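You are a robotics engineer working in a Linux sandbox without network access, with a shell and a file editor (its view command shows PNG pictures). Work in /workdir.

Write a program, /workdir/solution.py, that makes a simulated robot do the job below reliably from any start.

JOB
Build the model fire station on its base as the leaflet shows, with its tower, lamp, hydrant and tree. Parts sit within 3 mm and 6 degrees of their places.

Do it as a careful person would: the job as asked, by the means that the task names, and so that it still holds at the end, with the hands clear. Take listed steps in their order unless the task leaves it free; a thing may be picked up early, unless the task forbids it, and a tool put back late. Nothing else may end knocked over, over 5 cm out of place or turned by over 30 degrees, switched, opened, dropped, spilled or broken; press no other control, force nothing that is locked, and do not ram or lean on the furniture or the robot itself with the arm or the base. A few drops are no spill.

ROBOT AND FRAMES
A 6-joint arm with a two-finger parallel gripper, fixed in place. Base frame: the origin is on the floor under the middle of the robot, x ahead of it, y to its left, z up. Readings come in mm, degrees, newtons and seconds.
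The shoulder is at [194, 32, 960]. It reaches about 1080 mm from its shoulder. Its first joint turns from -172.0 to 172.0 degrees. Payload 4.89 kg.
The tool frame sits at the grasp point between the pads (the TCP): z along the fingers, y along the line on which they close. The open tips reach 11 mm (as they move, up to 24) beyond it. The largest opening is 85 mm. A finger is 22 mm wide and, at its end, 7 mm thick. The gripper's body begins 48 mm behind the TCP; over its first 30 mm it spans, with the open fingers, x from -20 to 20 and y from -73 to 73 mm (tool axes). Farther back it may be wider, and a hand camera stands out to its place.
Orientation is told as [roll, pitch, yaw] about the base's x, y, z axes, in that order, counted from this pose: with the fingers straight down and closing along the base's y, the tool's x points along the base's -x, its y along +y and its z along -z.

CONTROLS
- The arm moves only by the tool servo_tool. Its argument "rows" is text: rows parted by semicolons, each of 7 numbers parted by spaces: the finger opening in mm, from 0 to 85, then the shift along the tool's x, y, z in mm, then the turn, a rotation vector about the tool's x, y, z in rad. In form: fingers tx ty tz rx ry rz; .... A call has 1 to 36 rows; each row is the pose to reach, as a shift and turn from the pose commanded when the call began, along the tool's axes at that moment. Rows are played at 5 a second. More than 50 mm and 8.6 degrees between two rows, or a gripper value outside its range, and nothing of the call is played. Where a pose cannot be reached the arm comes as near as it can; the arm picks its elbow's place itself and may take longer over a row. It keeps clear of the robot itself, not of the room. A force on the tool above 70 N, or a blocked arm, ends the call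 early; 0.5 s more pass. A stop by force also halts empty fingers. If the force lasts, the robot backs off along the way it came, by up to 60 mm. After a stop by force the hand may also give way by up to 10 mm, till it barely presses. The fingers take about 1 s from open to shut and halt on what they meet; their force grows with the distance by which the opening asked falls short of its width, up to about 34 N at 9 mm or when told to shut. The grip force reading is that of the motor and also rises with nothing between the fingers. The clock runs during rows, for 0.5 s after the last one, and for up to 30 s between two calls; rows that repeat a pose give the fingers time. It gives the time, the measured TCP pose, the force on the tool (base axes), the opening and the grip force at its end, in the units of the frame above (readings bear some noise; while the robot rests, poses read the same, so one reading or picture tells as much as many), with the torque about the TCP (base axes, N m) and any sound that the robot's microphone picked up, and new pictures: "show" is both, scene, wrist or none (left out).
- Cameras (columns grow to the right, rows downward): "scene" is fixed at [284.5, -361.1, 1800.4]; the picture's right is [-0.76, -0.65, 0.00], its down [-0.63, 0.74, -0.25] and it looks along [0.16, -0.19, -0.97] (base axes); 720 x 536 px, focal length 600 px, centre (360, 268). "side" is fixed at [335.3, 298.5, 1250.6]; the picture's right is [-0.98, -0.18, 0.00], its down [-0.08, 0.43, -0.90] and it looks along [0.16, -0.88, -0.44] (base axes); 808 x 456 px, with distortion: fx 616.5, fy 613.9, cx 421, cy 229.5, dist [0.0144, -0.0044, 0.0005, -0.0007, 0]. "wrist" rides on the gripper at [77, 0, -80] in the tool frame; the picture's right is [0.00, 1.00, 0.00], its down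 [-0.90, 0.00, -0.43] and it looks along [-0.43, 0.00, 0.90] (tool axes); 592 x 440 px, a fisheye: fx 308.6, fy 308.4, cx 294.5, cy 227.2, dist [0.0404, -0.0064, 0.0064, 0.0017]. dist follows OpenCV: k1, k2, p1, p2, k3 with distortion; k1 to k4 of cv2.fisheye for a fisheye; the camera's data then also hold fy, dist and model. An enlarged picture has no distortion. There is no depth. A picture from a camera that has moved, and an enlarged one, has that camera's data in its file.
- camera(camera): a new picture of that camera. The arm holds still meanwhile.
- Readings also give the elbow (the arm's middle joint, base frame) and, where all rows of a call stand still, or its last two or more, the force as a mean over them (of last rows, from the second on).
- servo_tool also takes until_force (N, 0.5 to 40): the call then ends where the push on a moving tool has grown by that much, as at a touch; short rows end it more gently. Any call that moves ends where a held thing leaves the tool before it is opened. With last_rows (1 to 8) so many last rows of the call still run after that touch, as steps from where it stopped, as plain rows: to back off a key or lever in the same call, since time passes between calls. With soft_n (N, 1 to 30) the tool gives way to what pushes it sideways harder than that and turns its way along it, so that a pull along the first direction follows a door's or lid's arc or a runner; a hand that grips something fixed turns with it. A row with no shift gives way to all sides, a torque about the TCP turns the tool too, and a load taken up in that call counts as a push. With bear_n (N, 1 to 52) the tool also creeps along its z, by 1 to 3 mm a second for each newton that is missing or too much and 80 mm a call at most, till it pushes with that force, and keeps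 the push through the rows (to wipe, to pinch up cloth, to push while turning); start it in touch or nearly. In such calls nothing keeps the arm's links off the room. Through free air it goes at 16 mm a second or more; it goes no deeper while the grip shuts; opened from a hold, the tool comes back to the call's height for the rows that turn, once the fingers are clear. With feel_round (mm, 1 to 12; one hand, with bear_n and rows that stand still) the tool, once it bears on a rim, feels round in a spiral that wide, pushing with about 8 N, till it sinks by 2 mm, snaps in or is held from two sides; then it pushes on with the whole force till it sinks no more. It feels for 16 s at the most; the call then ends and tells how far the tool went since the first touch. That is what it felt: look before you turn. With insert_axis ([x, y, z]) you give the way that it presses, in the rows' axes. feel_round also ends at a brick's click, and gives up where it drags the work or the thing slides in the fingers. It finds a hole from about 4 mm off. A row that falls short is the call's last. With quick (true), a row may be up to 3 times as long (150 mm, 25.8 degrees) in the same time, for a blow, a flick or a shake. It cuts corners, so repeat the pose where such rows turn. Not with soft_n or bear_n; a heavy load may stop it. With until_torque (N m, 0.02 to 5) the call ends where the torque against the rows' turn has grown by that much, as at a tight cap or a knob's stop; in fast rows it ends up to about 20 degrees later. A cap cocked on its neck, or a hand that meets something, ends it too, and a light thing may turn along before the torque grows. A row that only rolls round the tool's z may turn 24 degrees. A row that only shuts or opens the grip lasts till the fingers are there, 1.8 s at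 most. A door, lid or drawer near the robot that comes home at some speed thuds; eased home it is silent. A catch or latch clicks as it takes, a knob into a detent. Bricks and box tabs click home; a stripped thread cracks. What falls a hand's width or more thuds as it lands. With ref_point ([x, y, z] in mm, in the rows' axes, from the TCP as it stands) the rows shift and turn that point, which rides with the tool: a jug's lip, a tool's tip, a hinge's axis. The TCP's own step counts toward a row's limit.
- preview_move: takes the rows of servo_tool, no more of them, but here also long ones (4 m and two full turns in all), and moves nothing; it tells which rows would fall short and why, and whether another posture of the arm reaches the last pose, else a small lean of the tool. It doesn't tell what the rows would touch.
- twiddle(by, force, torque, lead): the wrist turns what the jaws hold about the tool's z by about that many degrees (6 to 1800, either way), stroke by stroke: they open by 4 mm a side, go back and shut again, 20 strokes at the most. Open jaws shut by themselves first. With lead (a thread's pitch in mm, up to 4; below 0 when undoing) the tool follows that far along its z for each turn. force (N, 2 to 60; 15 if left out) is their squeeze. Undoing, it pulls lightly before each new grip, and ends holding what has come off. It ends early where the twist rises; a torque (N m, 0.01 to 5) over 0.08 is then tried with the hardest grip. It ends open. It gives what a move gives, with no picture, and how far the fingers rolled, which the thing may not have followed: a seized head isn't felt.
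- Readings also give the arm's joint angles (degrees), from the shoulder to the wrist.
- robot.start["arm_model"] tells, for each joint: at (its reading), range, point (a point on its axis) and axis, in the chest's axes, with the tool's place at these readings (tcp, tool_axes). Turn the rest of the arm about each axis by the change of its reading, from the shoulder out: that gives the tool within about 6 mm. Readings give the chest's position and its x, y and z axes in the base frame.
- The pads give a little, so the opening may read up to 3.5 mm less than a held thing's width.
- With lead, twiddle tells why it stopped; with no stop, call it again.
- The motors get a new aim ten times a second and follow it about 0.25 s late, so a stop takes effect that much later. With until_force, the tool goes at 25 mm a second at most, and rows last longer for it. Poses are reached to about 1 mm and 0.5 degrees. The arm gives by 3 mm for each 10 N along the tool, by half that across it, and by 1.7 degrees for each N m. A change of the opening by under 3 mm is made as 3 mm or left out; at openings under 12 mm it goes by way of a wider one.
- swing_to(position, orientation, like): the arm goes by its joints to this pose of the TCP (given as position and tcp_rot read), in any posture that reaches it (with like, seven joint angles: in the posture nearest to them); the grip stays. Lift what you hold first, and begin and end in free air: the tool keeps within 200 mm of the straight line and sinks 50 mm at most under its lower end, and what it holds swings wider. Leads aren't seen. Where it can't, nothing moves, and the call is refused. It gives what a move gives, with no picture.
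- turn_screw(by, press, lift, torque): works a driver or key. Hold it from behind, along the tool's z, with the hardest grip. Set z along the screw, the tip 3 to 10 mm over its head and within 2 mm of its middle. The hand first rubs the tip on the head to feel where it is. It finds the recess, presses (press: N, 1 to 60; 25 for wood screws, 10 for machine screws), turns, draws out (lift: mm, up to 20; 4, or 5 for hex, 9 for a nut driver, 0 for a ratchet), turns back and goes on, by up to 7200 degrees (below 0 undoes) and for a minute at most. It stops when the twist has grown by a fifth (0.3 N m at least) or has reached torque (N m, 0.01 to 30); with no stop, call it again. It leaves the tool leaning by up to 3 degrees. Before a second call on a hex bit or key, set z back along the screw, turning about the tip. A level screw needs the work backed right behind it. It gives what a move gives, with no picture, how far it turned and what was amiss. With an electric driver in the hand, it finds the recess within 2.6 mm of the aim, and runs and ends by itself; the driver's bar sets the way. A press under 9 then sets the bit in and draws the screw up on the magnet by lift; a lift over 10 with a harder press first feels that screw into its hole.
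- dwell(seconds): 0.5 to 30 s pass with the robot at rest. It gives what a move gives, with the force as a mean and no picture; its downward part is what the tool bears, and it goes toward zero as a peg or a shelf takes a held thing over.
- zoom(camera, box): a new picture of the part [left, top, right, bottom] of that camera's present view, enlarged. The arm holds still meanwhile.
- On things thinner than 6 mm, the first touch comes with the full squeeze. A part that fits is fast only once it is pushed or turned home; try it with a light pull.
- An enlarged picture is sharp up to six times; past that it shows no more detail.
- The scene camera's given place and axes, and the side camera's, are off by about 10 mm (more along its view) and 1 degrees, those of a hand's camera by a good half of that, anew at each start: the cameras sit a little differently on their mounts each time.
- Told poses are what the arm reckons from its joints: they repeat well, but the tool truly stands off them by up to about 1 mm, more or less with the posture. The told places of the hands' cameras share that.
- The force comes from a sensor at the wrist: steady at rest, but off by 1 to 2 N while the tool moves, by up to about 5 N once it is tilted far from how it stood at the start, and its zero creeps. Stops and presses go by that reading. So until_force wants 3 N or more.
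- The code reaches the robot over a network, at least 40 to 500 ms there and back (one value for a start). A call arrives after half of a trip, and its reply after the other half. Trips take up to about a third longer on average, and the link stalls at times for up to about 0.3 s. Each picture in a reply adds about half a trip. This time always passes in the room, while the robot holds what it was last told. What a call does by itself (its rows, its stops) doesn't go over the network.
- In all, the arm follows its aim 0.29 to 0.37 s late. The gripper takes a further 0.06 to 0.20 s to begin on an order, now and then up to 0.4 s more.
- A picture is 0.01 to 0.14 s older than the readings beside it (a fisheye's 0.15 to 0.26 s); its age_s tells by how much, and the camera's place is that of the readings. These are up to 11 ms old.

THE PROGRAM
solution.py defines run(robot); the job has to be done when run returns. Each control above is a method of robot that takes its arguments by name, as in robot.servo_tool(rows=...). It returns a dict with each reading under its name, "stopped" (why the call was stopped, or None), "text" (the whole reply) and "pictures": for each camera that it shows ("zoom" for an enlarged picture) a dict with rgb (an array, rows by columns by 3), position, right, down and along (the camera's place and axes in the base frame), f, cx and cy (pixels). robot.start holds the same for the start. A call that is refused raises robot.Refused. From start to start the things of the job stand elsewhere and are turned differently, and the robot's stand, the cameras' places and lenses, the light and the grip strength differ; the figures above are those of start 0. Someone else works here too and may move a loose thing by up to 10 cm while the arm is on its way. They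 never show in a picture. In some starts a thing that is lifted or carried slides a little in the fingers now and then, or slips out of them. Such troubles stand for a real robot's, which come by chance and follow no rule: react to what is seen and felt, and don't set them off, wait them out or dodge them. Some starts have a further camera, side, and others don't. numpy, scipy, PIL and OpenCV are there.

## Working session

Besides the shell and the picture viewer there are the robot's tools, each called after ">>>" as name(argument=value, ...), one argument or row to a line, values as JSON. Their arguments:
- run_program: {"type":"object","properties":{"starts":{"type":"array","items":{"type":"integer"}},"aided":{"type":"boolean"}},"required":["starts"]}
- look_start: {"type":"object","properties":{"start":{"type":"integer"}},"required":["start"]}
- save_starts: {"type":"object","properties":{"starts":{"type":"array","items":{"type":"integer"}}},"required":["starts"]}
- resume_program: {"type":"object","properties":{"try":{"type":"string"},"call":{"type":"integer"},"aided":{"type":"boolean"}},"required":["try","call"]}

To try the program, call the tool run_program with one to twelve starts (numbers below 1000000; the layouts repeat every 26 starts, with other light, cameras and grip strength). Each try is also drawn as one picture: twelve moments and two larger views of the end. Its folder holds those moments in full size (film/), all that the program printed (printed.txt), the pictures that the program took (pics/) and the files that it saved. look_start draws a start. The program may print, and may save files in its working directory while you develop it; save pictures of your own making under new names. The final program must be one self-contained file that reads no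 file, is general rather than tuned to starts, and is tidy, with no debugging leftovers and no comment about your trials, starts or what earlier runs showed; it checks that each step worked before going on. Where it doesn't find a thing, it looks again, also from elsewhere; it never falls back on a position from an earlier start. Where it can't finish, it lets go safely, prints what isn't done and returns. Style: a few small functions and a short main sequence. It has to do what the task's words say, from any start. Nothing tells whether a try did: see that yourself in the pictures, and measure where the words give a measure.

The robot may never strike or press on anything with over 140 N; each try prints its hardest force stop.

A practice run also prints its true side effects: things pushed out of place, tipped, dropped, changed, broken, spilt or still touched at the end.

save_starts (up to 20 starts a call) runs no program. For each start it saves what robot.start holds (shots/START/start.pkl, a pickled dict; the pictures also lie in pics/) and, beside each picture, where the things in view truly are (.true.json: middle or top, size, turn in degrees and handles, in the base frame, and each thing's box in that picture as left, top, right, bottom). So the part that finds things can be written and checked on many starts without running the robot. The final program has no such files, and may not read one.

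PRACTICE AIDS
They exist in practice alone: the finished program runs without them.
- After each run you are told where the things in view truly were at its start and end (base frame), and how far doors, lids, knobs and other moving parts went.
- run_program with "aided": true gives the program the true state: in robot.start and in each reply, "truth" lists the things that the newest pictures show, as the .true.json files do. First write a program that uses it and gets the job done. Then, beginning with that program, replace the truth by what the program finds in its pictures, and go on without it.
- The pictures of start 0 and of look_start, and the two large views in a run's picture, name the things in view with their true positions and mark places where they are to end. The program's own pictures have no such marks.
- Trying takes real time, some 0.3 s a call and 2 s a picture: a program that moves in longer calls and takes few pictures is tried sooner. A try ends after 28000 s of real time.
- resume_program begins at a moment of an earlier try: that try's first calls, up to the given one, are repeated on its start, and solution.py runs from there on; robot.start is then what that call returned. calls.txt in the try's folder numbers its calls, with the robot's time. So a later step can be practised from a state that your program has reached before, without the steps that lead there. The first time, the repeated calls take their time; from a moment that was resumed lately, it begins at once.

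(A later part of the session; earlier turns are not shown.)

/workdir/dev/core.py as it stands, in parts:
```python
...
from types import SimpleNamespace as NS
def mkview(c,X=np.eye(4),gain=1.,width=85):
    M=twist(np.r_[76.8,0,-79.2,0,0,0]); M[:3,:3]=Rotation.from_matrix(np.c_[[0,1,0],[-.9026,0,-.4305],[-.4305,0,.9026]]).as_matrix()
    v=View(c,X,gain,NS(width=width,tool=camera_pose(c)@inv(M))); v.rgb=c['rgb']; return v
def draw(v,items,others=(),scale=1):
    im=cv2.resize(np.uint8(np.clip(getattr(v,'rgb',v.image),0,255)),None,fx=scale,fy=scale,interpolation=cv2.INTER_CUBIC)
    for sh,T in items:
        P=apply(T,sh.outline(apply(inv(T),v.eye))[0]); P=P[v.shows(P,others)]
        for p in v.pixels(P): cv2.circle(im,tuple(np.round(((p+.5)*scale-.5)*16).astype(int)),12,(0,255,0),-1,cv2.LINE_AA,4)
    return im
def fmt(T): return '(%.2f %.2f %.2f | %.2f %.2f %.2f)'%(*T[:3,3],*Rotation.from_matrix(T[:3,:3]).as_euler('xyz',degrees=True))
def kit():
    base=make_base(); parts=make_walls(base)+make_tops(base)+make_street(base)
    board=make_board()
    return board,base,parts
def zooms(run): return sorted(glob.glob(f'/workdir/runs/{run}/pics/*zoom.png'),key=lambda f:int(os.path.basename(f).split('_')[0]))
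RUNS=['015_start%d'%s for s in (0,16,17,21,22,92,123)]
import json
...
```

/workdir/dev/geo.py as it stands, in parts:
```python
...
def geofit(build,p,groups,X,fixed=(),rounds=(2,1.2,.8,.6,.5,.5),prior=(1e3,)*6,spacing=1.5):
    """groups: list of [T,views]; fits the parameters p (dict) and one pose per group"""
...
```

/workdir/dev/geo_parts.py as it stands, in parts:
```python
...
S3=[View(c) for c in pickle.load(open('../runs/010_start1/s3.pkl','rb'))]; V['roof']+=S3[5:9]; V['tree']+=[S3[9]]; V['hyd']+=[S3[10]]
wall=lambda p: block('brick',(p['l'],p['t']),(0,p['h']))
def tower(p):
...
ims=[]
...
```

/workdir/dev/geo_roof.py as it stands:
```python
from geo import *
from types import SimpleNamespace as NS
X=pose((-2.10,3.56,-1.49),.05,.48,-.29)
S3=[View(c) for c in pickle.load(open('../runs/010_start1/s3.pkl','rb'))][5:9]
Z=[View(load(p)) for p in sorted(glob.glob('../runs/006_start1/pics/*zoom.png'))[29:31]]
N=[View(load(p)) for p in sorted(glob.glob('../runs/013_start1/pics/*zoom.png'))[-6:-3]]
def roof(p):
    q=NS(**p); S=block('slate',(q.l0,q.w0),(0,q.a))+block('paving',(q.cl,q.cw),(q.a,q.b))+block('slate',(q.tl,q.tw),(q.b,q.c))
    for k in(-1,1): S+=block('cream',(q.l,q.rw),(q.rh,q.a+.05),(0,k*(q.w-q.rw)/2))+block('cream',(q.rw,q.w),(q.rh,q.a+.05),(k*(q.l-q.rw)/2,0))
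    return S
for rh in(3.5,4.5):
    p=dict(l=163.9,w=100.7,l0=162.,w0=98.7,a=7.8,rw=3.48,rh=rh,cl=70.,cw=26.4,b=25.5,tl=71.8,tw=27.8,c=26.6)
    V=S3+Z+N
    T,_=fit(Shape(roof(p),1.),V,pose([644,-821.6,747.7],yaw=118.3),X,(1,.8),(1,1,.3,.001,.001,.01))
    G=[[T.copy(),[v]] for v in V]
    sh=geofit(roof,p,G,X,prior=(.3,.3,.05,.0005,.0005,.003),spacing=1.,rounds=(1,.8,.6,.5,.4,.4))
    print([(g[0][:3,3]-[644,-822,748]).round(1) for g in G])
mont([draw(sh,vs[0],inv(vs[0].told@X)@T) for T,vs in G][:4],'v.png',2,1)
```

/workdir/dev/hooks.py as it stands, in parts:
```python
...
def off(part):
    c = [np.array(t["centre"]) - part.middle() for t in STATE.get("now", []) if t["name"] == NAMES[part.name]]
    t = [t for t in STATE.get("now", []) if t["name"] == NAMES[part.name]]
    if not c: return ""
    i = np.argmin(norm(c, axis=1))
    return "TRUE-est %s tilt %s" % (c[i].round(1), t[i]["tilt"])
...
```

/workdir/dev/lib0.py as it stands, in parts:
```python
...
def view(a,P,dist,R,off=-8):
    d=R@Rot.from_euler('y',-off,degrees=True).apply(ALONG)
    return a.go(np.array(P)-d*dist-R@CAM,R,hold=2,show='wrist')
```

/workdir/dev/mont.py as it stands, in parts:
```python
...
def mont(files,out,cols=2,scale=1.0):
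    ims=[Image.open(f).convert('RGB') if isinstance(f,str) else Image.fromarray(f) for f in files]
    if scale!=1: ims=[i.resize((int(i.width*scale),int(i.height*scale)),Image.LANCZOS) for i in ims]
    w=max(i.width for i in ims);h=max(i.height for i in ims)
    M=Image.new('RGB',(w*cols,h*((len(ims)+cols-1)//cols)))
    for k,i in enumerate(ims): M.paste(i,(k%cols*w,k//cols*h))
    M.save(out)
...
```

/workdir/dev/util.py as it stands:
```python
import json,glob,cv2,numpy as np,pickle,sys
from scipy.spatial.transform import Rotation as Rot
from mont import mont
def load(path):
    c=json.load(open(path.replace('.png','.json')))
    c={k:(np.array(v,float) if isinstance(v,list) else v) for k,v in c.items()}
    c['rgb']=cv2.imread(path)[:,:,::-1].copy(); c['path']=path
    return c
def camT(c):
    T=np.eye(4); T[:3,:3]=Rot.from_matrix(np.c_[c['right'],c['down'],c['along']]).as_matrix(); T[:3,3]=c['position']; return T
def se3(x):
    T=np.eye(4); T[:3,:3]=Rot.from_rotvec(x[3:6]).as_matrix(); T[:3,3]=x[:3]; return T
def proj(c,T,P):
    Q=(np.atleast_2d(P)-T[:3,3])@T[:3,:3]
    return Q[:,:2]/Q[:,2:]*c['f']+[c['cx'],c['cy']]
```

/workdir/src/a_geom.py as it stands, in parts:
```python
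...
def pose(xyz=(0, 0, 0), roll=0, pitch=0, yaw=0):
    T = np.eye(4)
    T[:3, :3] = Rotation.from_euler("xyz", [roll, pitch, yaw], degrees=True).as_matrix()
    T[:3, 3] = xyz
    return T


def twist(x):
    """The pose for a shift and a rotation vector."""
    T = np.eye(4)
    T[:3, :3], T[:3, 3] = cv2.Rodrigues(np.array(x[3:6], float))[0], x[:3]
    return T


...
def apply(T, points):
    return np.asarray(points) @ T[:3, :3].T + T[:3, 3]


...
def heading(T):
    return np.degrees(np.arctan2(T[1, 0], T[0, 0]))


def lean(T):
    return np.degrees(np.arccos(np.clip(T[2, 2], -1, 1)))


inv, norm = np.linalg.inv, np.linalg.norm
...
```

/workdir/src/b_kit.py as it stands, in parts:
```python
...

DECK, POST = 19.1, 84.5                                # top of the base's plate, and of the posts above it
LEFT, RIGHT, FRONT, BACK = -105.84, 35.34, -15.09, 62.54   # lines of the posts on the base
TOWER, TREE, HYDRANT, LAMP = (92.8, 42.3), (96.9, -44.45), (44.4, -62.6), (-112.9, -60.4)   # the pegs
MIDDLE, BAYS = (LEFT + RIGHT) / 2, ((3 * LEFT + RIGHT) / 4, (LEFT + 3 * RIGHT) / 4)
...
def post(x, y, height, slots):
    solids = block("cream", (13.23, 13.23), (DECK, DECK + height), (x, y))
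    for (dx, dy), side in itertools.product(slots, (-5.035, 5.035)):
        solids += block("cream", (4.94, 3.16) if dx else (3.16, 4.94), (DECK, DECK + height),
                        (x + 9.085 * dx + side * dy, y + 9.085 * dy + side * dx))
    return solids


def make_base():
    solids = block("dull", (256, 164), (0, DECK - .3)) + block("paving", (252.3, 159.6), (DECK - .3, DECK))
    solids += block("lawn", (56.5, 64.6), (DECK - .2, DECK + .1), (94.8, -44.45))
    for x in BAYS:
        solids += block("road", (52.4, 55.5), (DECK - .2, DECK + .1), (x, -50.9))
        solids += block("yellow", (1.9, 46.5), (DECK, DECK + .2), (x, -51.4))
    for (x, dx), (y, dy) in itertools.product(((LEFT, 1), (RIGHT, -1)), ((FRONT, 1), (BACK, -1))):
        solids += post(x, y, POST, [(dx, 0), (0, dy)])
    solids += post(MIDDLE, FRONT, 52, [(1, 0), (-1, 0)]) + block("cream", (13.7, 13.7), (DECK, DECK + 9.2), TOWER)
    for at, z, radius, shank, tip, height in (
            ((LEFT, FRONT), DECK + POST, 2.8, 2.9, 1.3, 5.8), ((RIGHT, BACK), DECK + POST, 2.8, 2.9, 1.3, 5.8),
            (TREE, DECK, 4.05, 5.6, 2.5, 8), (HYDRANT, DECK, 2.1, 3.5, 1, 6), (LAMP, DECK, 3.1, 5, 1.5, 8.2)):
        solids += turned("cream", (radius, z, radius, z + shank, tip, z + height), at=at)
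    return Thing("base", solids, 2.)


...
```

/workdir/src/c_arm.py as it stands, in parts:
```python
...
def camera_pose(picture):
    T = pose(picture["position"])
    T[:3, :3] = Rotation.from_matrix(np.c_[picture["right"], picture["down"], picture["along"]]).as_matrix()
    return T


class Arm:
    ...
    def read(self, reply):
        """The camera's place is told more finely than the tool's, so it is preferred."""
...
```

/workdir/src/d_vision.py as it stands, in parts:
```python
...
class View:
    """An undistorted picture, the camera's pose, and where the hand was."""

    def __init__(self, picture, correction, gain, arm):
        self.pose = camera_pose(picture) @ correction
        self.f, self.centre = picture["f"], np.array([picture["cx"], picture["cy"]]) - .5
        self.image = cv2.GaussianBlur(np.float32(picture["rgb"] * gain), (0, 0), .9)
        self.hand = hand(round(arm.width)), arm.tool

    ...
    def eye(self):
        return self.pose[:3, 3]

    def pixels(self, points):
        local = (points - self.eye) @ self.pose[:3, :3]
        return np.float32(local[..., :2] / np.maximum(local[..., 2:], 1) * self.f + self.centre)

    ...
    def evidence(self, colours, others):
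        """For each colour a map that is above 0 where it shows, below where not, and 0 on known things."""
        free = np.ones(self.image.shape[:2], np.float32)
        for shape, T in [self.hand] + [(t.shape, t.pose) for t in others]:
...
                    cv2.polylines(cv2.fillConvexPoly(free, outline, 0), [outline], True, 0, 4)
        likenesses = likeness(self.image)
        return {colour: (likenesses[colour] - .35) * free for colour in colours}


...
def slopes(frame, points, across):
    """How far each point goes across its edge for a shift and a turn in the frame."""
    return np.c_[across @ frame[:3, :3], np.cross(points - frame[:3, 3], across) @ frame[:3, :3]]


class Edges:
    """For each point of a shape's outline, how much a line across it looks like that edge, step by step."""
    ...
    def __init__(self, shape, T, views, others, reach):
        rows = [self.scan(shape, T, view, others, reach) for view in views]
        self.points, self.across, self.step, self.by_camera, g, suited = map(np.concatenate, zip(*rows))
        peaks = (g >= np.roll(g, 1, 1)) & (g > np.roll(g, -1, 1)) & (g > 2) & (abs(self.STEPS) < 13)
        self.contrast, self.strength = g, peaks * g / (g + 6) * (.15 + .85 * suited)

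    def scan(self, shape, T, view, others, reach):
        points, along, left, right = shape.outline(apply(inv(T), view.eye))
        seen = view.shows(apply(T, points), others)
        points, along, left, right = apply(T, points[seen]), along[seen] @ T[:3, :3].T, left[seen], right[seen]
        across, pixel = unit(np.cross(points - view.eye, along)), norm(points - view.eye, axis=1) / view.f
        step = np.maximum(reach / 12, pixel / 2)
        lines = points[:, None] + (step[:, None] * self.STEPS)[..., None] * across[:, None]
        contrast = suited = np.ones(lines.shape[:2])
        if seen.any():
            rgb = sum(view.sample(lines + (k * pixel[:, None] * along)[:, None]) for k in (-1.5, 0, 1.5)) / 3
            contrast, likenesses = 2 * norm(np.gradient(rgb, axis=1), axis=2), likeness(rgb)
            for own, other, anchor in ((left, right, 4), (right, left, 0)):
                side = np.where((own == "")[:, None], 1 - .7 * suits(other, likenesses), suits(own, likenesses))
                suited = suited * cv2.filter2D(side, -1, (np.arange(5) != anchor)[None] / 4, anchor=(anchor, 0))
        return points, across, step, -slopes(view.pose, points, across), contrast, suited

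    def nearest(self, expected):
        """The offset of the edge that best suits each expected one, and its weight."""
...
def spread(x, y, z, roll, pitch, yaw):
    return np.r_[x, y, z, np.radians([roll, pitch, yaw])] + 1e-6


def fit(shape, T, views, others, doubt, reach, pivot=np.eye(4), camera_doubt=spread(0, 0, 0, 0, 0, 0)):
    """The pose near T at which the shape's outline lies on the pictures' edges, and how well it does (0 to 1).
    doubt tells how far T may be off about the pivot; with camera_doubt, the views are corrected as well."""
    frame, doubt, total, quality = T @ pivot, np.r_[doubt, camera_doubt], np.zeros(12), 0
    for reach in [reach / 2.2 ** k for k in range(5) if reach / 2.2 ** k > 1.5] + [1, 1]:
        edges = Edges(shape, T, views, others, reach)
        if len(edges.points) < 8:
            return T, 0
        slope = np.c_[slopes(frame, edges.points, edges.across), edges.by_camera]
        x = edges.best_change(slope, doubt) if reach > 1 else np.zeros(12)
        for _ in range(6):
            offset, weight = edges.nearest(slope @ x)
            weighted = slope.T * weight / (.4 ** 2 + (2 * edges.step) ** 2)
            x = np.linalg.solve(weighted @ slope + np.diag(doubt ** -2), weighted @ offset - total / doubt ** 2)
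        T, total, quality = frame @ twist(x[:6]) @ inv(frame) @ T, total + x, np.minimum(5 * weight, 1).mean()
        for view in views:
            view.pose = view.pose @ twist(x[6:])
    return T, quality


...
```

```bash
cd /workdir; python3 - <<'E'
s=open('src/d_vision.py').read()
s=s.replace('''            for _, corners in shape.solids:
                outline = cv2.convexHull(np.int32(self.pixels(apply(T, corners))))
                cv2.polylines(cv2.fillConvexPoly(free, outline, 0), [outline], True, 0, 4)
''','''            for corners in (apply(T, corners) for _, corners in shape.solids):
                if ((corners - self.eye) @ self.pose[:3, 2]).min() > 1:
                    outline = cv2.convexHull(np.int32(self.pixels(corners)))
                    cv2.polylines(cv2.fillConvexPoly(free, outline, 0), [outline], True, 0, 4)
''')
open('src/d_vision.py','w').write(s)
E
cd dev; OMP_NUM_THREADS=1 python3 t3.py
```

```text
== 015_start0 [54. 53. 53.] base       d=[-2.9  1.5 -5.2]   yaw  -0.8 tilt  0.0/0  0.4s
  cal (-4.82 2.32 -6.45 | 0.18 0.16 0.51) (594.34 -488.85 748.25 | 0.01 0.06 -89.05) 0.79 5.3s
  cal (-4.83 2.31 -6.45 | 0.18 0.16 0.51) (594.34 -488.85 748.25 | 0.01 0.06 -89.05) 0.79 4.5s
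  board (536.28 -488.57 748.25 | -0.00 0.00 -89.23) 0.75
   roof       d=[ 3.5 -1.9 -2.2]   yaw  -1.1 tilt  0.0/0  0.87 |  d=[ 0.6 -0.4  0.1]   yaw  -0.3 tilt  0.4/0  0.81 0.89 0.6s
   long wall  d=[ 0.7  1.7 -9. ]   yaw   2.3 tilt  0.0/0  0.85 |  d=[0.9 0.8 0.5]      yaw  -0.2 tilt  0.1/0  0.90 0.87 0.5s
   tower      d=[-0.1  1.1 -1.4]   yaw   3.4 tilt  0.0/0  0.93 |  d=[-0.4  0.3  1.4]   yaw  -0.2 tilt  0.2/0  0.85 0.94 0.5s
   left wall  d=[ 2.3  0.6 -2.8]   yaw  -0.2 tilt  0.0/0  0.97 |  d=[0.5 0.4 1.3]      yaw  -0.2 tilt  0.2/0  0.93 0.96 0.5s
   right wall d=[ 3.   2.  -4.9]   yaw   2.8 tilt  0.0/0  0.96 |  d=[1.  0.4 1.2]      yaw  -0.2 tilt  0.2/0  0.92 0.96 0.4s
   name wall  d=[-2.9  1.7 -5.9]   yaw  -0.8 tilt  0.0/0  0.94 |  d=[0.3 0.2 1.2]      yaw  -0.1 tilt  0.4/0  0.81 0.91 0.5s
   left door  d=[ 0.4  2.2 -5.2]   yaw  -1.9 tilt  0.0/0  0.97 |  d=[0.8 0.5 0.6]      yaw  -0.1 tilt  0.3/0  0.98 0.99 0.4s
   right door d=[-0.2  2.4 -5.3]   yaw   0.1 tilt  0.0/0  0.95 |  d=[0.4 0.2 0.9]      yaw  -0.0 tilt  0.2/0  0.99 1.00 0.4s
   tree       d=[ 0.5 -0.5 -0.4]   yaw   0.0 tilt  0.0/0  0.99 |  d=[0.6 0.1 1.5]      yaw   0.0 tilt  0.7/0  0.87 0.99 0.5s
   spire      d=[ 2.6 -0.3  2.9]   yaw   1.2 tilt  0.0/13 0.96 |  d=[0.6 0.4 3.3]      yaw  -0.5 tilt  4.5/13 0.62 0.95 0.5s
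   belfry     d=[-0.5 -6.4 -7.1]   yaw   7.4 tilt  0.0/0  0.80 |  d=[-0.4 -0.3  0.4]   yaw  -0.2 tilt  0.4/0  0.80 0.81 0.5s
   lamp       d=[ 0.6 -0.6 -0.9]   yaw  -0.0 tilt  0.0/0  0.85 |  d=[ 0.5 -0.1  1.9]   yaw  -0.0 tilt  0.5/0  0.82 0.82 0.6s
   hydrant    d=[0.3 0.2 1.3]      yaw   0.0 tilt  0.0/0  0.99 |  d=[1.2 0.2 3.6]      yaw   0.0 tilt  0.2/0  0.83 0.99 0.5s
== 015_start16 [54. 53. 54.] base       d=[-2.7 -7.8 -4.3]   yaw   0.0 tilt  0.0/0  0.4s
  cal (-4.06 4.39 -10.55 | -0.85 0.55 0.28) (655.57 -355.63 748.28 | 0.05 0.00 76.78) 0.77 4.5s
  cal (-4.06 4.39 -10.55 | -0.85 0.55 0.28) (655.56 -355.63 748.28 | 0.05 0.00 76.78) 0.77 4.2s
  board (588.85 -345.52 748.28 | -0.00 0.00 -90.01) 0.73
   roof       d=[ 2.3 -6.2 -6.3]   yaw  -2.3 tilt  0.0/0  0.85 |  d=[-0.3  0.6  1.4]   yaw   0.1 tilt  0.7/0  0.84 0.85 0.6s
   long wall  d=[ 0.5  7.6 -3.4]   yaw  -0.1 tilt  0.0/0  0.90 |  d=[-0.5  0.6  1.1]   yaw  -0.2 tilt  0.3/0  0.90 0.90 0.5s
   tower      d=[-4.   1.2 -8.7]   yaw  13.1 tilt  0.0/0  0.93 |  d=[-1.3 -0.   1.9]   yaw  -0.5 tilt  0.4/0  0.82 0.92 0.5s
   right wall d=[-147.1 -142.3   -8.9] yaw  -7.5 tilt  0.0/0  0.75 |  d=[-141.7 -141.7  -14.5] yaw  -0.5 tilt  1.1/0  0.48 0.58 0.4s
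   name wall  d=[-3.5  4.4 -2.8]   yaw   1.0 tilt  0.0/0  0.91 |  d=[-0.5  0.7  1.8]   yaw   0.1 tilt  0.4/0  0.83 0.90 0.4s
   tree       d=[-1.2 -0.6 -1.1]   yaw   0.0 tilt  0.0/0  0.81 |  d=[-0.7  0.4  2.2]   yaw   0.0 tilt  0.1/0  0.86 0.82 0.4s
   spire      d=[ 0.9 -0.6  0.3]   yaw  -2.8 tilt  0.0/14 0.95 |  d=[0.5 0.3 4.5]      yaw  -0.9 tilt  3.4/14 0.62 0.95 0.5s
   belfry     d=[-1.4 -1.8 -6.5]   yaw  -1.8 tilt  0.0/0  0.84 |  d=[-0.5  1.   2.1]   yaw  -0.7 tilt  0.7/0  0.82 0.89 0.5s
   lamp       d=[-1.4 -0.5 -2.2]   yaw   0.0 tilt  0.0/0  0.91 |  d=[-0.3  0.7  3.5]   yaw   0.0 tilt  0.5/0  0.80 0.92 0.5s
   hydrant    d=[0.5 0.6 3.5]      yaw  -0.0 tilt  0.0/89 0.88 |  d=[ 1.9 -0.1  4.1]   yaw  -0.0 tilt  0.7/89 0.53 0.86 0.4s
== 015_start17 [56. 56. 56.] base       d=[ 3.5 -5.9 -5. ]   yaw   0.4 tilt  0.0/0  0.4s
  cal (6.03 1.62 -11.59 | 0.01 0.20 0.02) (596.93 -396.83 748.30 | 0.06 0.04 -89.99) 0.77 4.5s
  cal (6.03 1.61 -11.60 | 0.01 0.20 0.02) (596.93 -396.82 748.30 | 0.06 0.04 -89.99) 0.77 4.1s
  board (539.10 -395.57 748.30 | -0.00 0.00 -90.17) 0.74
   long wall  d=[ 1.9  7.9 -3.7]   yaw  -0.5 tilt  0.0/0  0.91 |  d=[0.1 0.6 1.1]      yaw  -0.2 tilt  0.3/0  0.89 0.91 0.4s
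   tower      d=[-3.1 -0.2 -7.7]   yaw   4.4 tilt  0.0/0  0.91 |  d=[-0.   0.4  2.5]   yaw   0.9 tilt  0.3/0  0.78 0.93 0.5s
   left wall  d=[-147.9 -140.1   -9.9] yaw  -8.6 tilt  0.0/0  0.79 |  d=[-142.1 -141.3  -18.1] yaw  -0.1 tilt  0.2/0  0.50 0.63 0.5s
   right wall d=[ 2.7  0.6 -1.8]   yaw   1.0 tilt  0.0/0  0.99 |  d=[-0.1  0.4  2.1]   yaw   0.1 tilt  0.2/0  0.84 0.98 0.4s
   tree       d=[ 0.1  1.3 -0.5]   yaw  -0.0 tilt  0.0/0  0.85 |  d=[0.3 0.9 2.2]      yaw  -0.0 tilt  0.8/0  0.77 0.82 0.5s
   spire      d=[ 3.5 -0.9  1. ]   yaw   0.0 tilt  0.0/13 0.95 |  d=[2.6 1.5 4.9]      yaw  -1.9 tilt  2.4/13 0.60 0.95 0.4s
   belfry     d=[1.2 1.  0.8]      yaw   1.0 tilt  0.0/0  0.75 |  d=[0.2 0.8 2.1]      yaw  -1.3 tilt  1.0/0  0.66 0.79 0.5s
   lamp       d=[ 0.5 -0.1 -0.7]   yaw  -0.0 tilt  0.0/0  0.79 |  d=[0.2 0.5 2.1]      yaw  -0.0 tilt  0.3/0  0.73 0.74 0.5s
   hydrant    d=[-1.4  1.   2.8]   yaw  -0.0 tilt  0.0/0  0.93 |  d=[0.1 0.7 2. ]      yaw  -0.0 tilt  0.4/0  0.69 0.90 0.4s
== 015_start21 [54. 54. 54.] base       d=[ 2.9 -2.7 -4.8]   yaw   2.1 tilt  0.0/0  0.3s
  cal (4.82 -4.97 -10.02 | 0.06 -0.28 0.11) (482.69 -429.42 748.07 | -0.05 0.05 -89.38) 0.81 4.5s
  cal (4.82 -4.97 -10.02 | 0.06 -0.28 0.11) (482.69 -429.42 748.07 | -0.05 0.05 -89.38) 0.81 3.8s
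  board (424.84 -429.57 748.07 | -0.00 0.00 -89.46) 0.91
   roof       d=[ 0.6 -2.9 -7.1]   yaw  -5.3 tilt  0.0/0  0.85 |  d=[ 0.5 -0.2  0.5]   yaw  -0.4 tilt  0.7/0  0.90 0.88 0.6s
   long wall  d=[ 0.7  6.5 -7.2]   yaw   0.8 tilt  0.0/0  0.91 |  d=[0.3 1.1 0.7]      yaw  -0.6 tilt  0.1/0  0.91 0.90 0.4s
   left wall  d=[-146.  -141.7   -7.9] yaw  -7.4 tilt  0.0/0  0.76 |  d=[-140.7 -143.3  -15.8] yaw  -0.3 tilt  0.1/0  0.53 0.59 0.5s
   right wall d=[ 2.1  0.9 -1.5]   yaw   1.7 tilt  0.0/0  0.99 |  d=[-0.4  0.9  1.8]   yaw  -0.4 tilt  0.3/0  0.89 0.98 0.5s
   name wall  d=[156.2 263.8  -7.6] yaw  -6.3 tilt  0.0/0  0.65 |  d=[155.  268.2  -4.4] yaw  -8.0 tilt  0.3/0  0.43 0.63 0.5s
   right door d=[ 0.7  0.4 -6.3]   yaw  -3.7 tilt  0.0/0  0.93 |  d=[ 0.4  0.3 -5. ]   yaw  -0.3 tilt  0.1/0  0.90 0.99 0.4s
   spire      d=[-0.4 -2.3 -2.1]   yaw  -1.4 tilt  0.0/0  0.98 |  d=[0.  0.3 2.1]      yaw  -0.4 tilt  1.4/0  0.78 0.98 0.5s
   lamp       d=[-1.9  0.8 -0.1]   yaw  -0.0 tilt  0.0/0  0.93 |  d=[-0.3  0.6  2.6]   yaw  -0.0 tilt  0.3/0  0.71 0.88 0.5s
   hydrant    d=[ 0.3 -1.1  1.6]   yaw   0.0 tilt  0.0/0  0.98 |  d=[0.2 0.3 2. ]      yaw   0.0 tilt  0.6/0  0.76 0.99 0.5s
== 015_start22 [55. 54. 54.] base       d=[-283.7  -53.6   -1. ] yaw -141.4 tilt  0.0/0  0.3s
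  cal (-6.51 1.88 0.37 | 0.40 -0.42 0.09) (273.61 -575.99 745.16 | 0.00 0.01 139.47) 0.10 4.2s
  cal (-12.59 4.91 -0.67 | -0.33 -0.35 0.53) (276.12 -572.38 744.32 | 0.00 0.01 142.21) 0.10 3.4s
  board (514.82 -546.45 744.32 | -0.00 0.00 -90.18) 0.35
   roof       d=[ 21.8  -7.1 -10.4] yaw  -3.7 tilt  0.0/0  0.86 |  d=[ 18.4  -8.3 -11.3] yaw  -0.5 tilt  1.0/0  0.73 0.86 0.6s
   long wall  d=[22.1  0.6 -7.9]   yaw  -4.4 tilt  0.0/0  0.84 |  d=[21.3  0.1 -9.4]   yaw  -1.1 tilt  1.0/0  0.85 0.85 0.4s
   tower      d=[18.4 -3.5 -7.5]   yaw  12.7 tilt  0.0/0  0.85 |  d=[ 18.8  -4.7 -12.5] yaw  -0.5 tilt  0.7/0  0.78 0.86 0.4s
   left wall  d=[22.8 -1.9 -8.9]   yaw  -3.2 tilt  0.0/0  0.93 |  d=[23.1 -3.8 -5.4]   yaw  -1.7 tilt  0.8/0  0.68 0.93 0.4s
   right wall d=[25.8 -0.7 -9.6]   yaw   1.7 tilt  0.0/0  0.93 |  d=[22.3  1.2 -9.1]   yaw  -1.2 tilt  1.3/0  0.71 0.93 0.4s
   name wall  d=[19.7 -4.8 -9.5]   yaw  -0.2 tilt  0.0/0  0.68 |  d=[ 19.2  -0.2 -19.7] yaw   1.4 tilt  1.4/0  0.46 0.73 0.4s
   left door  d=[23.4 -0.9 -8.4]   yaw   1.7 tilt  0.0/0  0.93 |  d=[25.2 -1.6 -7.7]   yaw  -0.8 tilt  0.8/0  0.67 0.88 0.4s
   right door d=[20.6  2.3 -8.2]   yaw  -1.0 tilt  0.0/0  0.89 |  d=[ 21.9  -1.5 -10.3] yaw   3.0 tilt  0.8/0  0.60 0.90 0.4s
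   tree       d=[ 21.6  -3.3 -10.3] yaw   0.0 tilt  0.0/0  0.68 |  d=[ 17.4  -4.4 -15.8] yaw   0.0 tilt  0.8/0  0.52 0.72 0.5s
   spire      d=[ 19.5  -4.9 -10. ] yaw  -1.6 tilt  0.0/0  0.97 |  d=[ 18.3  -6.9 -15.9] yaw  -0.2 tilt  1.1/0  0.76 0.98 0.5s
   belfry     d=[141.7 276.3  -9.3] yaw  39.2 tilt  0.0/0  0.87 |  d=[141.9 284.4  -2.8] yaw  43.2 tilt  1.0/0  0.32 0.86 0.5s
   lamp       d=[20.3  3.8 -9.4]   yaw   0.0 tilt  0.0/0  0.57 |  d=[ 18.4   1.8 -16.9] yaw   0.0 tilt  0.7/0  0.44 0.57 0.5s
   hydrant    d=[21.8 -2.  -9.4]   yaw   0.0 tilt  0.0/0  0.67 |  d=[20.6 -0.4 -8.1]   yaw   0.0 tilt  0.3/0  0.42 0.62 0.4s
== 015_start92 [54. 53. 54.] base       d=[ 4.3 -4.1 -6.3]   yaw   1.2 tilt  0.0/0  0.3s
  cal (4.02 -5.45 -6.02 | 0.39 -0.50 0.11) (597.29 -347.62 747.90 | 0.02 -0.14 -90.03) 0.72 4.5s
  cal (4.05 -5.46 -6.02 | 0.39 -0.51 0.11) (597.29 -347.63 747.90 | 0.02 -0.16 -90.03) 0.72 3.8s
  board (540.11 -349.23 747.90 | -0.00 0.00 -90.05) 0.65
   roof       d=[ 4.2 13.4 -6.9]   yaw  29.0 tilt  0.0/0  0.74 |  d=[ 0.8 -0.3  0.2]   yaw   1.3 tilt  0.7/0  0.52 0.86 0.6s
   long wall  d=[ 1.7  4.3 -9.9]   yaw   0.4 tilt  0.0/0  0.93 |  d=[ 0.5 -0.5  0.1]   yaw  -0.2 tilt  0.6/0  0.87 0.92 0.5s
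   tower      d=[ 0.8  0.3 -3.9]   yaw  -0.4 tilt  0.0/0  0.94 |  d=[ 0.6 -0.3  2.7]   yaw  -0.8 tilt  0.6/0  0.74 0.93 0.4s
   name wall  d=[-5.2  3.2 -7.3]   yaw   0.3 tilt  0.0/0  0.97 |  d=[ 0.4 -0.8  0.3]   yaw   0.1 tilt  0.4/0  0.74 0.91 0.4s
   spire      d=[-0.4 -0.5 -0.5]   yaw  -3.8 tilt  0.0/0  0.98 |  d=[ 0.3 -0.5  2.3]   yaw   0.2 tilt  0.6/0  0.70 0.98 0.6s
   lamp       d=[ 1.4 -0.5 -0.8]   yaw   0.0 tilt  0.0/0  0.68 |  d=[ 0.1 -0.4  2.7]   yaw   0.0 tilt  1.4/0  0.62 0.61 0.5s
   hydrant    d=[-0.9 -1.2  1.6]   yaw   0.0 tilt  0.0/0  0.98 |  d=[ 0.4 -1.1  2.3]   yaw   0.0 tilt  0.5/0  0.71 0.97 0.5s
== 015_start123 [55. 55. 55.] base       d=[-7.4 -3.5 -5.7]   yaw  -0.4 tilt  0.0/0  0.4s
  cal (-0.13 4.81 -10.37 | -0.06 -0.43 -0.24) (491.37 -577.85 748.82 | 0.10 -0.12 -89.90) 0.78 4.6s
  cal (-0.10 4.83 -10.37 | -0.05 -0.44 -0.24) (491.38 -577.86 748.83 | 0.11 -0.13 -89.91) 0.78 3.8s
  board (433.78 -578.66 748.83 | -0.00 0.00 -90.04) 0.81
   roof       d=[ 4.1 -2.3 -3.5]   yaw  -3.6 tilt  0.0/0  0.83 |  d=[-0.3 -1.1  2.3]   yaw   0.2 tilt  0.5/0  0.86 0.88 0.5s
   long wall  d=[ 1.4  7.5 -1.2]   yaw  -2.2 tilt  0.0/0  0.91 |  d=[ 0.  -0.2  1.8]   yaw  -0.1 tilt  0.4/0  0.88 0.91 0.4s
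   tower      d=[-0.4 -0.1  0.3]   yaw   6.3 tilt  0.0/0  0.95 |  d=[-0.7 -1.2  3. ]   yaw   0.2 tilt  0.4/0  0.77 0.96 0.4s
   left wall  d=[ 2.6  0.3 -1.9]   yaw   2.8 tilt  0.0/0  0.99 |  d=[ 0.1 -0.5  2.2]   yaw  -0.0 tilt  0.2/0  0.85 0.99 0.4s
   right wall d=[-151.6 -151.8   -9.4] yaw   0.2 tilt  0.0/0  0.78 |  d=[-153.8 -149.2  -10.1] yaw   2.9 tilt  0.3/0  0.36 0.74 0.4s
   name wall  d=[151.5 259.3  -6.3] yaw   3.8 tilt  0.0/0  0.67 |  d=[1.513e+02 2.671e+02 2.000e-01] yaw  -1.4 tilt  0.6/0  0.43 0.58 0.4s
   left door  d=[-0.5  2.2 -1.2]   yaw  -1.0 tilt  0.0/0  0.96 |  d=[ 0.1 -0.9  1.8]   yaw   0.1 tilt  0.3/0  0.97 1.00 0.4s
   right door d=[-0.5 -1.  -7.6]   yaw  -1.3 tilt  0.0/0  0.95 |  d=[-0.4  2.2 -5.4]   yaw   0.0 tilt  0.1/0  0.90 0.99 0.4s
   tree       d=[ 0.3 -0.5  1.5]   yaw   0.0 tilt  0.0/0  0.96 |  d=[ 0.5 -1.3  2.9]   yaw   0.0 tilt  0.7/0  0.75 0.97 0.5s
   spire      d=[-0.2 -1.  -3.4]   yaw  -2.5 tilt  0.0/15 0.89 |  d=[ 2.1 -0.2  4.2]   yaw   0.9 tilt  2.1/15 0.59 0.95 0.4s
   belfry     d=[ 1.  -3.4  0.3]   yaw  -3.9 tilt  0.0/0  0.75 |  d=[-0.7 -0.9  2.7]   yaw  -0.8 tilt  0.6/0  0.70 0.78 0.5s
   lamp       d=[-1.2 -0.2 -4.2]   yaw  -0.0 tilt  0.0/0  0.95 |  d=[-2.3 -0.9 -4.1]   yaw  -0.0 tilt  0.3/0  0.83 0.91 0.4s
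   hydrant    d=[ 0.2 -2.1  1.6]   yaw   0.0 tilt  0.0/0  0.98 |  d=[ 0.2 -1.   3.3]   yaw   0.0 tilt  0.6/0  0.75 1.00 0.4s
== 015_start20 [55. 54. 55.] base       d=[-3.1 -4.9 -3.2]   yaw   0.5 tilt  0.0/0  0.3s
  cal (6.47 4.06 -4.55 | 0.47 -0.13 0.33) (598.21 -444.97 748.37 | 0.01 0.09 -90.52) 0.77 4.5s
  cal (6.47 4.06 -4.55 | 0.47 -0.13 0.33) (598.21 -444.97 748.36 | 0.01 0.09 -90.52) 0.77 3.4s
  board (540.42 -443.13 748.36 | -0.00 0.00 -90.55) 0.69
   long wall  d=[ 0.9  1.8 -8.8]   yaw   2.1 tilt  0.0/0  0.88 |  d=[0.7 1.2 0.4]      yaw   0.4 tilt  0.2/0  0.89 0.89 0.4s
   tower      d=[-0.3 -1.1 -3.1]   yaw  -7.3 tilt  0.0/0  0.92 |  d=[-0.3 -0.6  2.5]   yaw  -0.3 tilt  0.6/0  0.72 0.90 0.5s
   right wall d=[-145.8 -135.1   -6.8] yaw  -7.0 tilt  0.0/0  0.66 |  d=[-140.7 -129.9   -9.1] yaw   0.6 tilt  2.1/0  0.52 0.52 0.4s
   name wall  d=[155.9 209.3  -1.5] yaw  -2.6 tilt  0.0/0  0.84 |  d=[1.61e+02 2.06e+02 2.00e-01] yaw  -0.1 tilt  0.7/0  0.52 0.77 0.4s
   spire      d=[-0.8  0.6 -0.1]   yaw  -3.1 tilt  0.0/0  0.98 |  d=[0.1 0.3 3.1]      yaw  -0.2 tilt  0.1/0  0.65 0.99 0.5s
   belfry     d=[-1.7 -1.7  2.1]   yaw  -7.7 tilt  0.0/16 0.85 |  d=[-5.1  0.6  1.3]   yaw  -0.8 tilt  2.1/16 0.50 0.79 0.5s
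   hydrant    d=[-1.   0.2  1.6]   yaw  -0.0 tilt  0.0/0  0.98 |  d=[0.3 0.2 2.4]      yaw  -0.0 tilt  0.5/0  0.77 0.99 0.5s
```

```bash
cd /workdir/dev; cat > t4.py <<'E'
from core import *
board,base,parts=kit()
np.set_printoptions(suppress=True,linewidth=200)
for run in RUNS+['015_start20']:
    X,gain,poses,idx=pickle.load(open(f'../runs/{run}/off.pkl','rb'))
    if '22' in run: X,poses,_=pickle.load(open(f'../runs/{run}/survey.pkl','rb'))
    V=[mkview(load(f),X,gain) for f in zooms(run)[:9]]; T=poses['base']; Js=[];Es=[]
    for v in V:
        e=Edges(base.shape,T,[v],[],1.5); L=apply(inv(T),e.points); A=e.across@T[:3,:3]
        Q=apply(inv(v.pose),e.points); B=e.across@v.pose[:3,:3]; rad=(Q[:,:2]*B[:,:2]).sum(1); th=np.arctan2(norm(Q[:,:2],axis=1),Q[:,2])
        Js.append(np.c_[slopes(T,e.points,e.across),e.by_camera,(L[:,:2]*A[:,:2]).sum(1),(L[:,2]-DECK)*A[:,2],rad,rad*th**2,B[:,:2]*Q[:,2:]/v.f]); Es.append(e)
    J=np.vstack(Js); st=np.concatenate([e.step for e in Es])
    for free in ([0]*6,[1,1,1,0,0,0],[1]*6):
        d=np.r_[spread(8,8,8,.02,.02,4),spread(7,7,9,.7,.7,.7),np.array([.02,.02,.02,.02,1,1])*free+1e-7]; x=np.zeros(18)
        for it in range(15):
            o,w=map(np.concatenate,zip(*[e.nearest(j@x) for e,j in zip(Es,Js)]))
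            W=J.T*w/(.16+4*st**2); x=np.linalg.solve(W@J+np.diag(d**-2),W@o)
        print(run[4:],'rms %.3f'%np.sqrt((w*(o-J@x)**2).sum()/w.sum()),'base',x[:3].round(2),'cam',x[6:9].round(2),'sxy sz f k %',(100*x[12:16]).round(2),'px',x[16:].round(2))
E
OMP_NUM_THREADS=1 python3 t4.py
```

```text
start0 rms 0.280 base [ 0. -0. -0.] cam [0. 0. 0.] sxy sz f k % [-0. -0.  0.  0.] px [-0.  0.]
start0 rms 0.227 base [ 0.05 -0.07 -0.13] cam [ 0.45 -0.22  1.39] sxy sz f k % [-0.77 -0.81  0.3   0.  ] px [-0.  0.]
start0 rms 0.228 base [ 0.02 -0.09 -0.09] cam [ 0.52 -0.18  1.32] sxy sz f k % [-0.77 -0.8   0.29  0.2 ] px [-0.48 -0.13]
start16 rms 0.320 base [ 0.  0. -0.] cam [-0. -0. -0.] sxy sz f k % [-0. -0.  0.  0.] px [0. 0.]
start16 rms 0.288 base [-0.09  0.09 -0.02] cam [ 0.35 -0.4   1.52] sxy sz f k % [-0.78 -0.96  0.26  0.  ] px [0. 0.]
start16 rms 0.284 base [-0.08  0.06  0.  ] cam [ 0.36 -0.23  1.28] sxy sz f k % [-0.75 -0.88  0.28  0.03] px [0.67 0.1 ]
start17 rms 0.335 base [-0. -0.  0.] cam [0. 0. 0.] sxy sz f k % [-0. -0.  0.  0.] px [-0. -0.]
start17 rms 0.300 base [-0.05 -0.   -0.06] cam [ 0.13 -0.11  0.79] sxy sz f k % [-0.65 -0.84  0.42  0.  ] px [-0. -0.]
start17 rms 0.297 base [-0.02  0.02 -0.05] cam [ 0.2  -0.03  0.72] sxy sz f k % [-0.65 -0.82  0.41  0.41] px [-0.44 -0.61]
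start21 rms 0.338 base [ 0.  0. -0.] cam [-0.  0. -0.] sxy sz f k % [-0. -0.  0.  0.] px [-0.  0.]
start21 rms 0.288 base [-0.04 -0.03 -0.01] cam [ 0.19 -0.22  1.6 ] sxy sz f k % [-0.66 -0.78  0.06  0.  ] px [0. 0.]
start21 rms 0.285 base [-0.04 -0.03 -0.03] cam [ 0.2  -0.17  1.5 ] sxy sz f k % [-0.64 -0.75  0.06  0.08] px [0.29 0.08]
start22 rms 0.269 base [ 0.01 -0.01  0.01] cam [-0.04  0.05  0.01] sxy sz f k % [-0.  0.  0.  0.] px [-0.  0.]
start22 rms 0.258 base [-0.08 -0.05 -0.04] cam [ 0.33 -0.55  1.87] sxy sz f k % [-0.74 -0.62  0.06  0.  ] px [-0.  0.]
start22 rms 0.240 base [-0.    0.   -0.19] cam [ 0.17 -0.68  1.17] sxy sz f k % [-0.59 -0.46  0.17 -0.55] px [-0.05  1.89]
start92 rms 0.361 base [-0.  0.  0.] cam [0. 0. 0.] sxy sz f k % [-0. -0.  0.  0.] px [-0.  0.]
start92 rms 0.333 base [-0.1  -0.03 -0.03] cam [-0.89  0.03 -0.19] sxy sz f k % [-0.58 -0.79  0.68  0.  ] px [-0.  0.]
start92 rms 0.332 base [-0.12 -0.04 -0.05] cam [-0.93  0.03 -0.62] sxy sz f k % [-0.56 -0.72  0.8  -0.04] px [0.01 0.64]
start123 rms 0.307 base [-0.  0.  0.] cam [0. 0. 0.] sxy sz f k % [-0. -0.  0.  0.] px [-0.  0.]
start123 rms 0.273 base [-0.04  0.02 -0.05] cam [ 0.2  -0.7   1.33] sxy sz f k % [-0.77 -0.85  0.31  0.  ] px [-0. -0.]
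start123 rms 0.272 base [-0.07  0.   -0.01] cam [ 0.28 -0.57  1.31] sxy sz f k % [-0.78 -0.86  0.27  0.35] px [-0.16 -0.47]
start20 rms 0.309 base [0. 0. 0.] cam [-0.01  0.   -0.  ] sxy sz f k % [-0. -0.  0.  0.] px [0. 0.]
start20 rms 0.269 base [-0.08 -0.02 -0.11] cam [-0.04 -0.56  0.83] sxy sz f k % [-0.65 -0.7   0.34  0.  ] px [0. 0.]
start20 rms 0.268 base [-0.08 -0.02 -0.13] cam [-0.01 -0.52  0.54] sxy sz f k % [-0.63 -0.64  0.39  0.07] px [0.25 0.76]
```

```bash
cd /workdir; python3 - <<'E'
s=open('src/b_kit.py').read()
for a,b in [("19.1, 84.5 ","19.4, 84   "),("-105.84, 35.34, -15.09, 62.54","-105.1, 35.1, -15, 62.2"),("(92.8, 42.3), (96.9, -44.45), (44.4, -62.6), (-112.9, -60.4)","(92.05, 42), (96, -44), (44, -62), (-112, -60)"),
("13.23, 13.23","13.1, 13.1"),("-5.035, 5.035","-5, 5"),("(4.94, 3.16) if dx else (3.16, 4.94)","(4.9, 3.1) if dx else (3.1, 4.9)"),("9.085","9"),("252.3, 159.6","250.4, 158.4"),("56.5, 64.6","56.1, 64.1"),("94.8, -44.45","94.1, -44.1"),("52.4, 55.5","52, 55.1"),("-50.9","-50.5"),("1.9, 46.5","1.9, 46.2"),("-51.4","-51"),("13.7, 13.7","13.6, 13.6"),("DECK + 9.2","DECK + 9.1")]:
    assert a in s,a; s=s.replace(a,b)
open('src/b_kit.py','w').write(s)
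s=open('src/d_vision.py').read()
s=s.replace('''        return points, across, step, -slopes(view.pose, points, across), contrast, suited''','''        by_lens = -((points - view.eye) @ view.pose[:3, 2]) * (across @ view.pose[:3, 2])
        return points, across, step, np.c_[-slopes(view.pose, points, across), by_lens], contrast, suited''')
s=s.replace("camera_doubt=spread(0, 0, 0, 0, 0, 0))","camera_doubt=(1e-7,) * 7)").replace("np.zeros(12)","np.zeros(13)")
s=s.replace("view.pose = view.pose @ twist(x[6:])","view.pose, view.f = view.pose @ twist(x[6:12]), view.f * (1 + x[12])")
s=s.replace("with camera_doubt, the views are corrected as well","with camera_doubt (mount and lens), the views are corrected too")
s=s.replace('''    def __init__(self, picture, correction, gain, arm):
        self.pose = camera_pose(picture) @ correction
        self.f, self.centre = picture["f"], np''','''    def __init__(self, picture, arm, gain, correction=np.eye(4), scale=1):
        self.pose = camera_pose(picture) @ correction
        self.f, self.centre = picture["f"] * scale, np''')
open('src/d_vision.py','w').write(s)
s=open('dev/core.py').read()
s=s.replace("def mkview(c,X=np.eye(4),gain","def mkview(c,X=(np.eye(4),1),gain").replace("View(c,X,gain,NS(width=width,tool=camera_pose(c)@inv(M)))","View(c,NS(width=width,tool=camera_pose(c)@inv(M)),gain,*X)").replace("(0,16,17,21,22,92,123)","(0,16,17,21,22,92,123,20)")
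open('dev/core.py','w').write(s)
E
cd dev; cat > t5.py <<'E'
from core import *
board,base,parts=kit()
for run in RUNS:
    X0,poses,idx=pickle.load(open(f'../runs/{run}/survey.pkl','rb')); _,gain,p2,_=pickle.load(open(f'../runs/{run}/off.pkl','rb'))
    V=[mkview(load(f),gain=gain) for f in zooms(run)[:9]]; told,f=V[0].pose,V[0].f
    T,q=fit(base.shape,poses['base'],V,[],spread(8,8,8,.05,.05,4),24,camera_doubt=np.r_[spread(7,7,9,.7,.7,.7),.005]); X=inv(told)@V[0].pose,V[0].f/f
    print(run,fmt(X[0]),'%.4f'%X[1],fmt(T),'%.2f'%q); poses['base']=T
    pickle.dump((X,gain,poses,idx),open(f'../runs/{run}/cal.pkl','wb'))
E
OMP_NUM_THREADS=1 python3 t5.py
cat > geo2.py <<'E'
import core
from geo import *
from types import SimpleNamespace as NS
src=open('geo_parts.py').read(); exec(src[src.index('wall=lambda'):src.index("J={")])
src=open('geo_roof.py').read(); exec(src[src.index('def roof'):src.index("for rh")])
J={'long wall':(wall,dict(l=126.,t=6.,h=84.)),'left wall':(wall,dict(l=63.,t=6.,h=84.)),'left door':(wall,dict(l=56.,t=6.,h=52.)),'name wall':(wall,dict(l=126.,t=6.,h=32.)),
'tower':(tower,dict(w=38.,a=7.6,b=98.8,c=104.,p=11.4,d=111.)),'belfry':(belfry,dict(w=34.,w2=34.,a=8.2,b=25.9,c=30.4,p=11.5,d=37.2,cw=5.3,co=13.8)),
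'spire':(spire,dict(w=40.,w2=38.,a=8.2,b=34.3,r=2,c=35.8,d=40.)),'roof':(roof,dict(l=163.2,w=100.2,l0=162.,w0=98.7,a=8,rw=3.48,rh=4.3,cl=68.,cw=25.7,b=24,tl=70,tw=27.7,c=25.)),
'lamp':(lamp,dict(r0=8.5,z0=2.7,r1=5.7,z1=11.5,r2=2.3,z2=14.7,r3=1.8,z3=49.7,r4=6,z4=53.,z5=63.3,r5=7,z6=64.2,z7=68.8)),
'hydrant':(hyd,dict(r0=6.5,z0=1.5,r1=5.1,z1=10.4,r2=6.3,z2=11.7,r3=4.6,r4=3.,z3=15.2,r5=1.2,z4=17.2)),
'tree':(tree,dict(r0=11.,z0=2.,z1=11.,z2=16.,r1=6.7,g=8.,a=15.,b=18,c=17,d=12.5,e=8.,f=4,h=69.5))}
B=core.kit(); P={p.name:p for p in B[2]}; ims=[]
for n,(b,p) in J.items():
    G=[]
    for run in core.RUNS[:-1]:
        X,gain,poses,idx=pickle.load(open(f'../runs/{run}/cal.pkl','rb')); C=[load(f) for f in core.zooms(run)[slice(*idx[n])]]
        if lean(poses[n])>3: continue
        T=pose((*poses[n][:2,3],poses['base'][2,3]-8*(poses[n][2,3]<744)),yaw=heading(poses[n]))
        T,q=core.fit(P[n].shape,T,[core.mkview(c,X,gain) for c in C],[],core.spread(1,1,.05,0,0,1*(P[n].period>15)),2)
        vs=[View(c) for c in C]
        for v in vs: v.told=v.told@X[0]; v.f*=X[1]
        G.append([T,vs])
    print(n,end=' '); z0=[g[0][2,3] for g in G]
    sh=geofit(b,p,G,np.eye(4),prior=(.5,.5,.1,.0001,.0001,.003),spacing=1.5 if 'wall' in n or n in('roof','tower') else 1,rounds=(.8,.6,.5,.4),fixed=('l0','w0'))
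    print('    dz',np.round([g[0][2,3]-z for g,z in zip(G,z0)],2))
    if 'wall' not in n: ims.append(draw(sh,G[2][1][0],inv(G[2][1][0].told)@G[2][0]))
mont(ims,'v.png',4,.66)
E
OMP_NUM_THREADS=1 python3 geo2.py
```

```text
015_start0 (-4.38 2.09 -5.53 | 0.24 0.06 0.55) 1.0045 (594.28 -488.98 747.74 | 0.06 0.02 -89.14) 0.83
015_start16 (-3.69 4.05 -9.55 | -0.86 0.47 0.22) 1.0041 (655.48 -355.68 747.87 | 0.07 0.01 76.81) 0.80
015_start17 (6.16 1.55 -10.59 | 0.05 0.15 0.01) 1.0039 (596.91 -396.80 747.86 | 0.07 0.02 -90.00) 0.79
015_start21 (5.00 -5.17 -8.27 | 0.07 -0.33 0.13) 1.0005 (482.64 -429.40 747.69 | -0.04 0.02 -89.41) 0.83
015_start22 (6.04 8.16 -9.31 | 0.60 0.46 -0.39) 1.0010 (557.30 -525.52 748.03 | -0.09 0.04 -84.21) 0.84
015_start92 (3.10 -5.40 -5.74 | 0.45 -0.31 0.11) 1.0059 (597.23 -347.49 747.49 | 0.01 -0.07 -89.99) 0.76
015_start123 (0.05 4.08 -9.39 | -0.14 -0.48 -0.25) 1.0041 (491.39 -577.85 748.39 | 0.15 -0.09 -89.91) 0.81
015_start20 (6.41 3.48 -3.55 | 0.40 -0.14 0.35) 1.0031 (598.17 -444.93 747.90 | 0.02 0.03 -90.53) 0.81
long wall median |r| 0.088 l=126.00 t=5.89 h=82.82
    dz [ 0.01  0.01  0.    0.   -0.02  0.   -0.01]
left wall median |r| 0.086 l=63.03 t=5.85 h=83.47
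    dz [-0.   -0.01  0.   -0.   -0.    0.    0.  ]
left door median |r| 0.077 l=55.92 t=5.86 h=51.59
    dz [ 0.  0.  0. -0. -0. -0. -0.]
name wall median |r| 0.108 l=125.82 t=6.07 h=30.29
    dz [ 0.    0.    0.   -0.01 -0.    0.    0.  ]
tower median |r| 0.105 w=37.97 a=7.54 b=98.28 c=103.50 p=11.48 d=110.11
    dz [ 0.02 -0.    0.02 -0.01 -0.02  0.    0.01]
belfry median |r| 0.091 w=34.03 w2=33.95 a=8.05 b=25.48 c=30.12 p=11.42 d=36.73 cw=5.36 co=13.75
    dz [ 0.02  0.04  0.   -0.04  0.01 -0.02 -0.04]
spire median |r| 0.071 w=39.91 w2=37.87 a=9.12 b=34.91 r=1.92 c=36.30 d=40.45
    dz [-0.02 -0.    0.01]
roof median |r| 0.104 l=163.13 w=100.04 a=8.25 rw=3.45 rh=4.63 cl=66.43 cw=25.44 b=23.44 tl=69.49 tw=27.32 c=25.04
    dz [-0.02 -0.03  0.   -0.01  0.01  0.    0.05]
lamp median |r| 0.076 r0=8.58 z0=2.29 r1=5.65 z1=10.85 r2=2.32 z2=14.10 r3=1.77 z3=49.90? r4=6.06 z4=52.37 z5=63.41 r5=7.05 z6=63.42 z7=68.80?
    dz [ 0.01  0.01 -0.01 -0.01  0.02 -0.01 -0.  ]
hydrant median |r| 0.064 r0=6.60 z0=1.13 r1=5.13 z1=11.73 r2=6.29 z2=11.79 r3=4.63 r4=3.06 z3=15.17 r5=1.14 z4=16.94
    dz [ 0.01 -0.   -0.01  0.    0.   -0.01]
tree median |r| 0.128 r0=11.21 z0=2.84 z1=11.00? z2=16.00? r1=6.46 g=8.00? a=14.99 b=18.18 c=16.99 d=12.83 e=8.13 f=4.05 h=69.52
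    dz [ 0.01 -0.01 -0.   -0.    0.   -0.   -0.  ]
```

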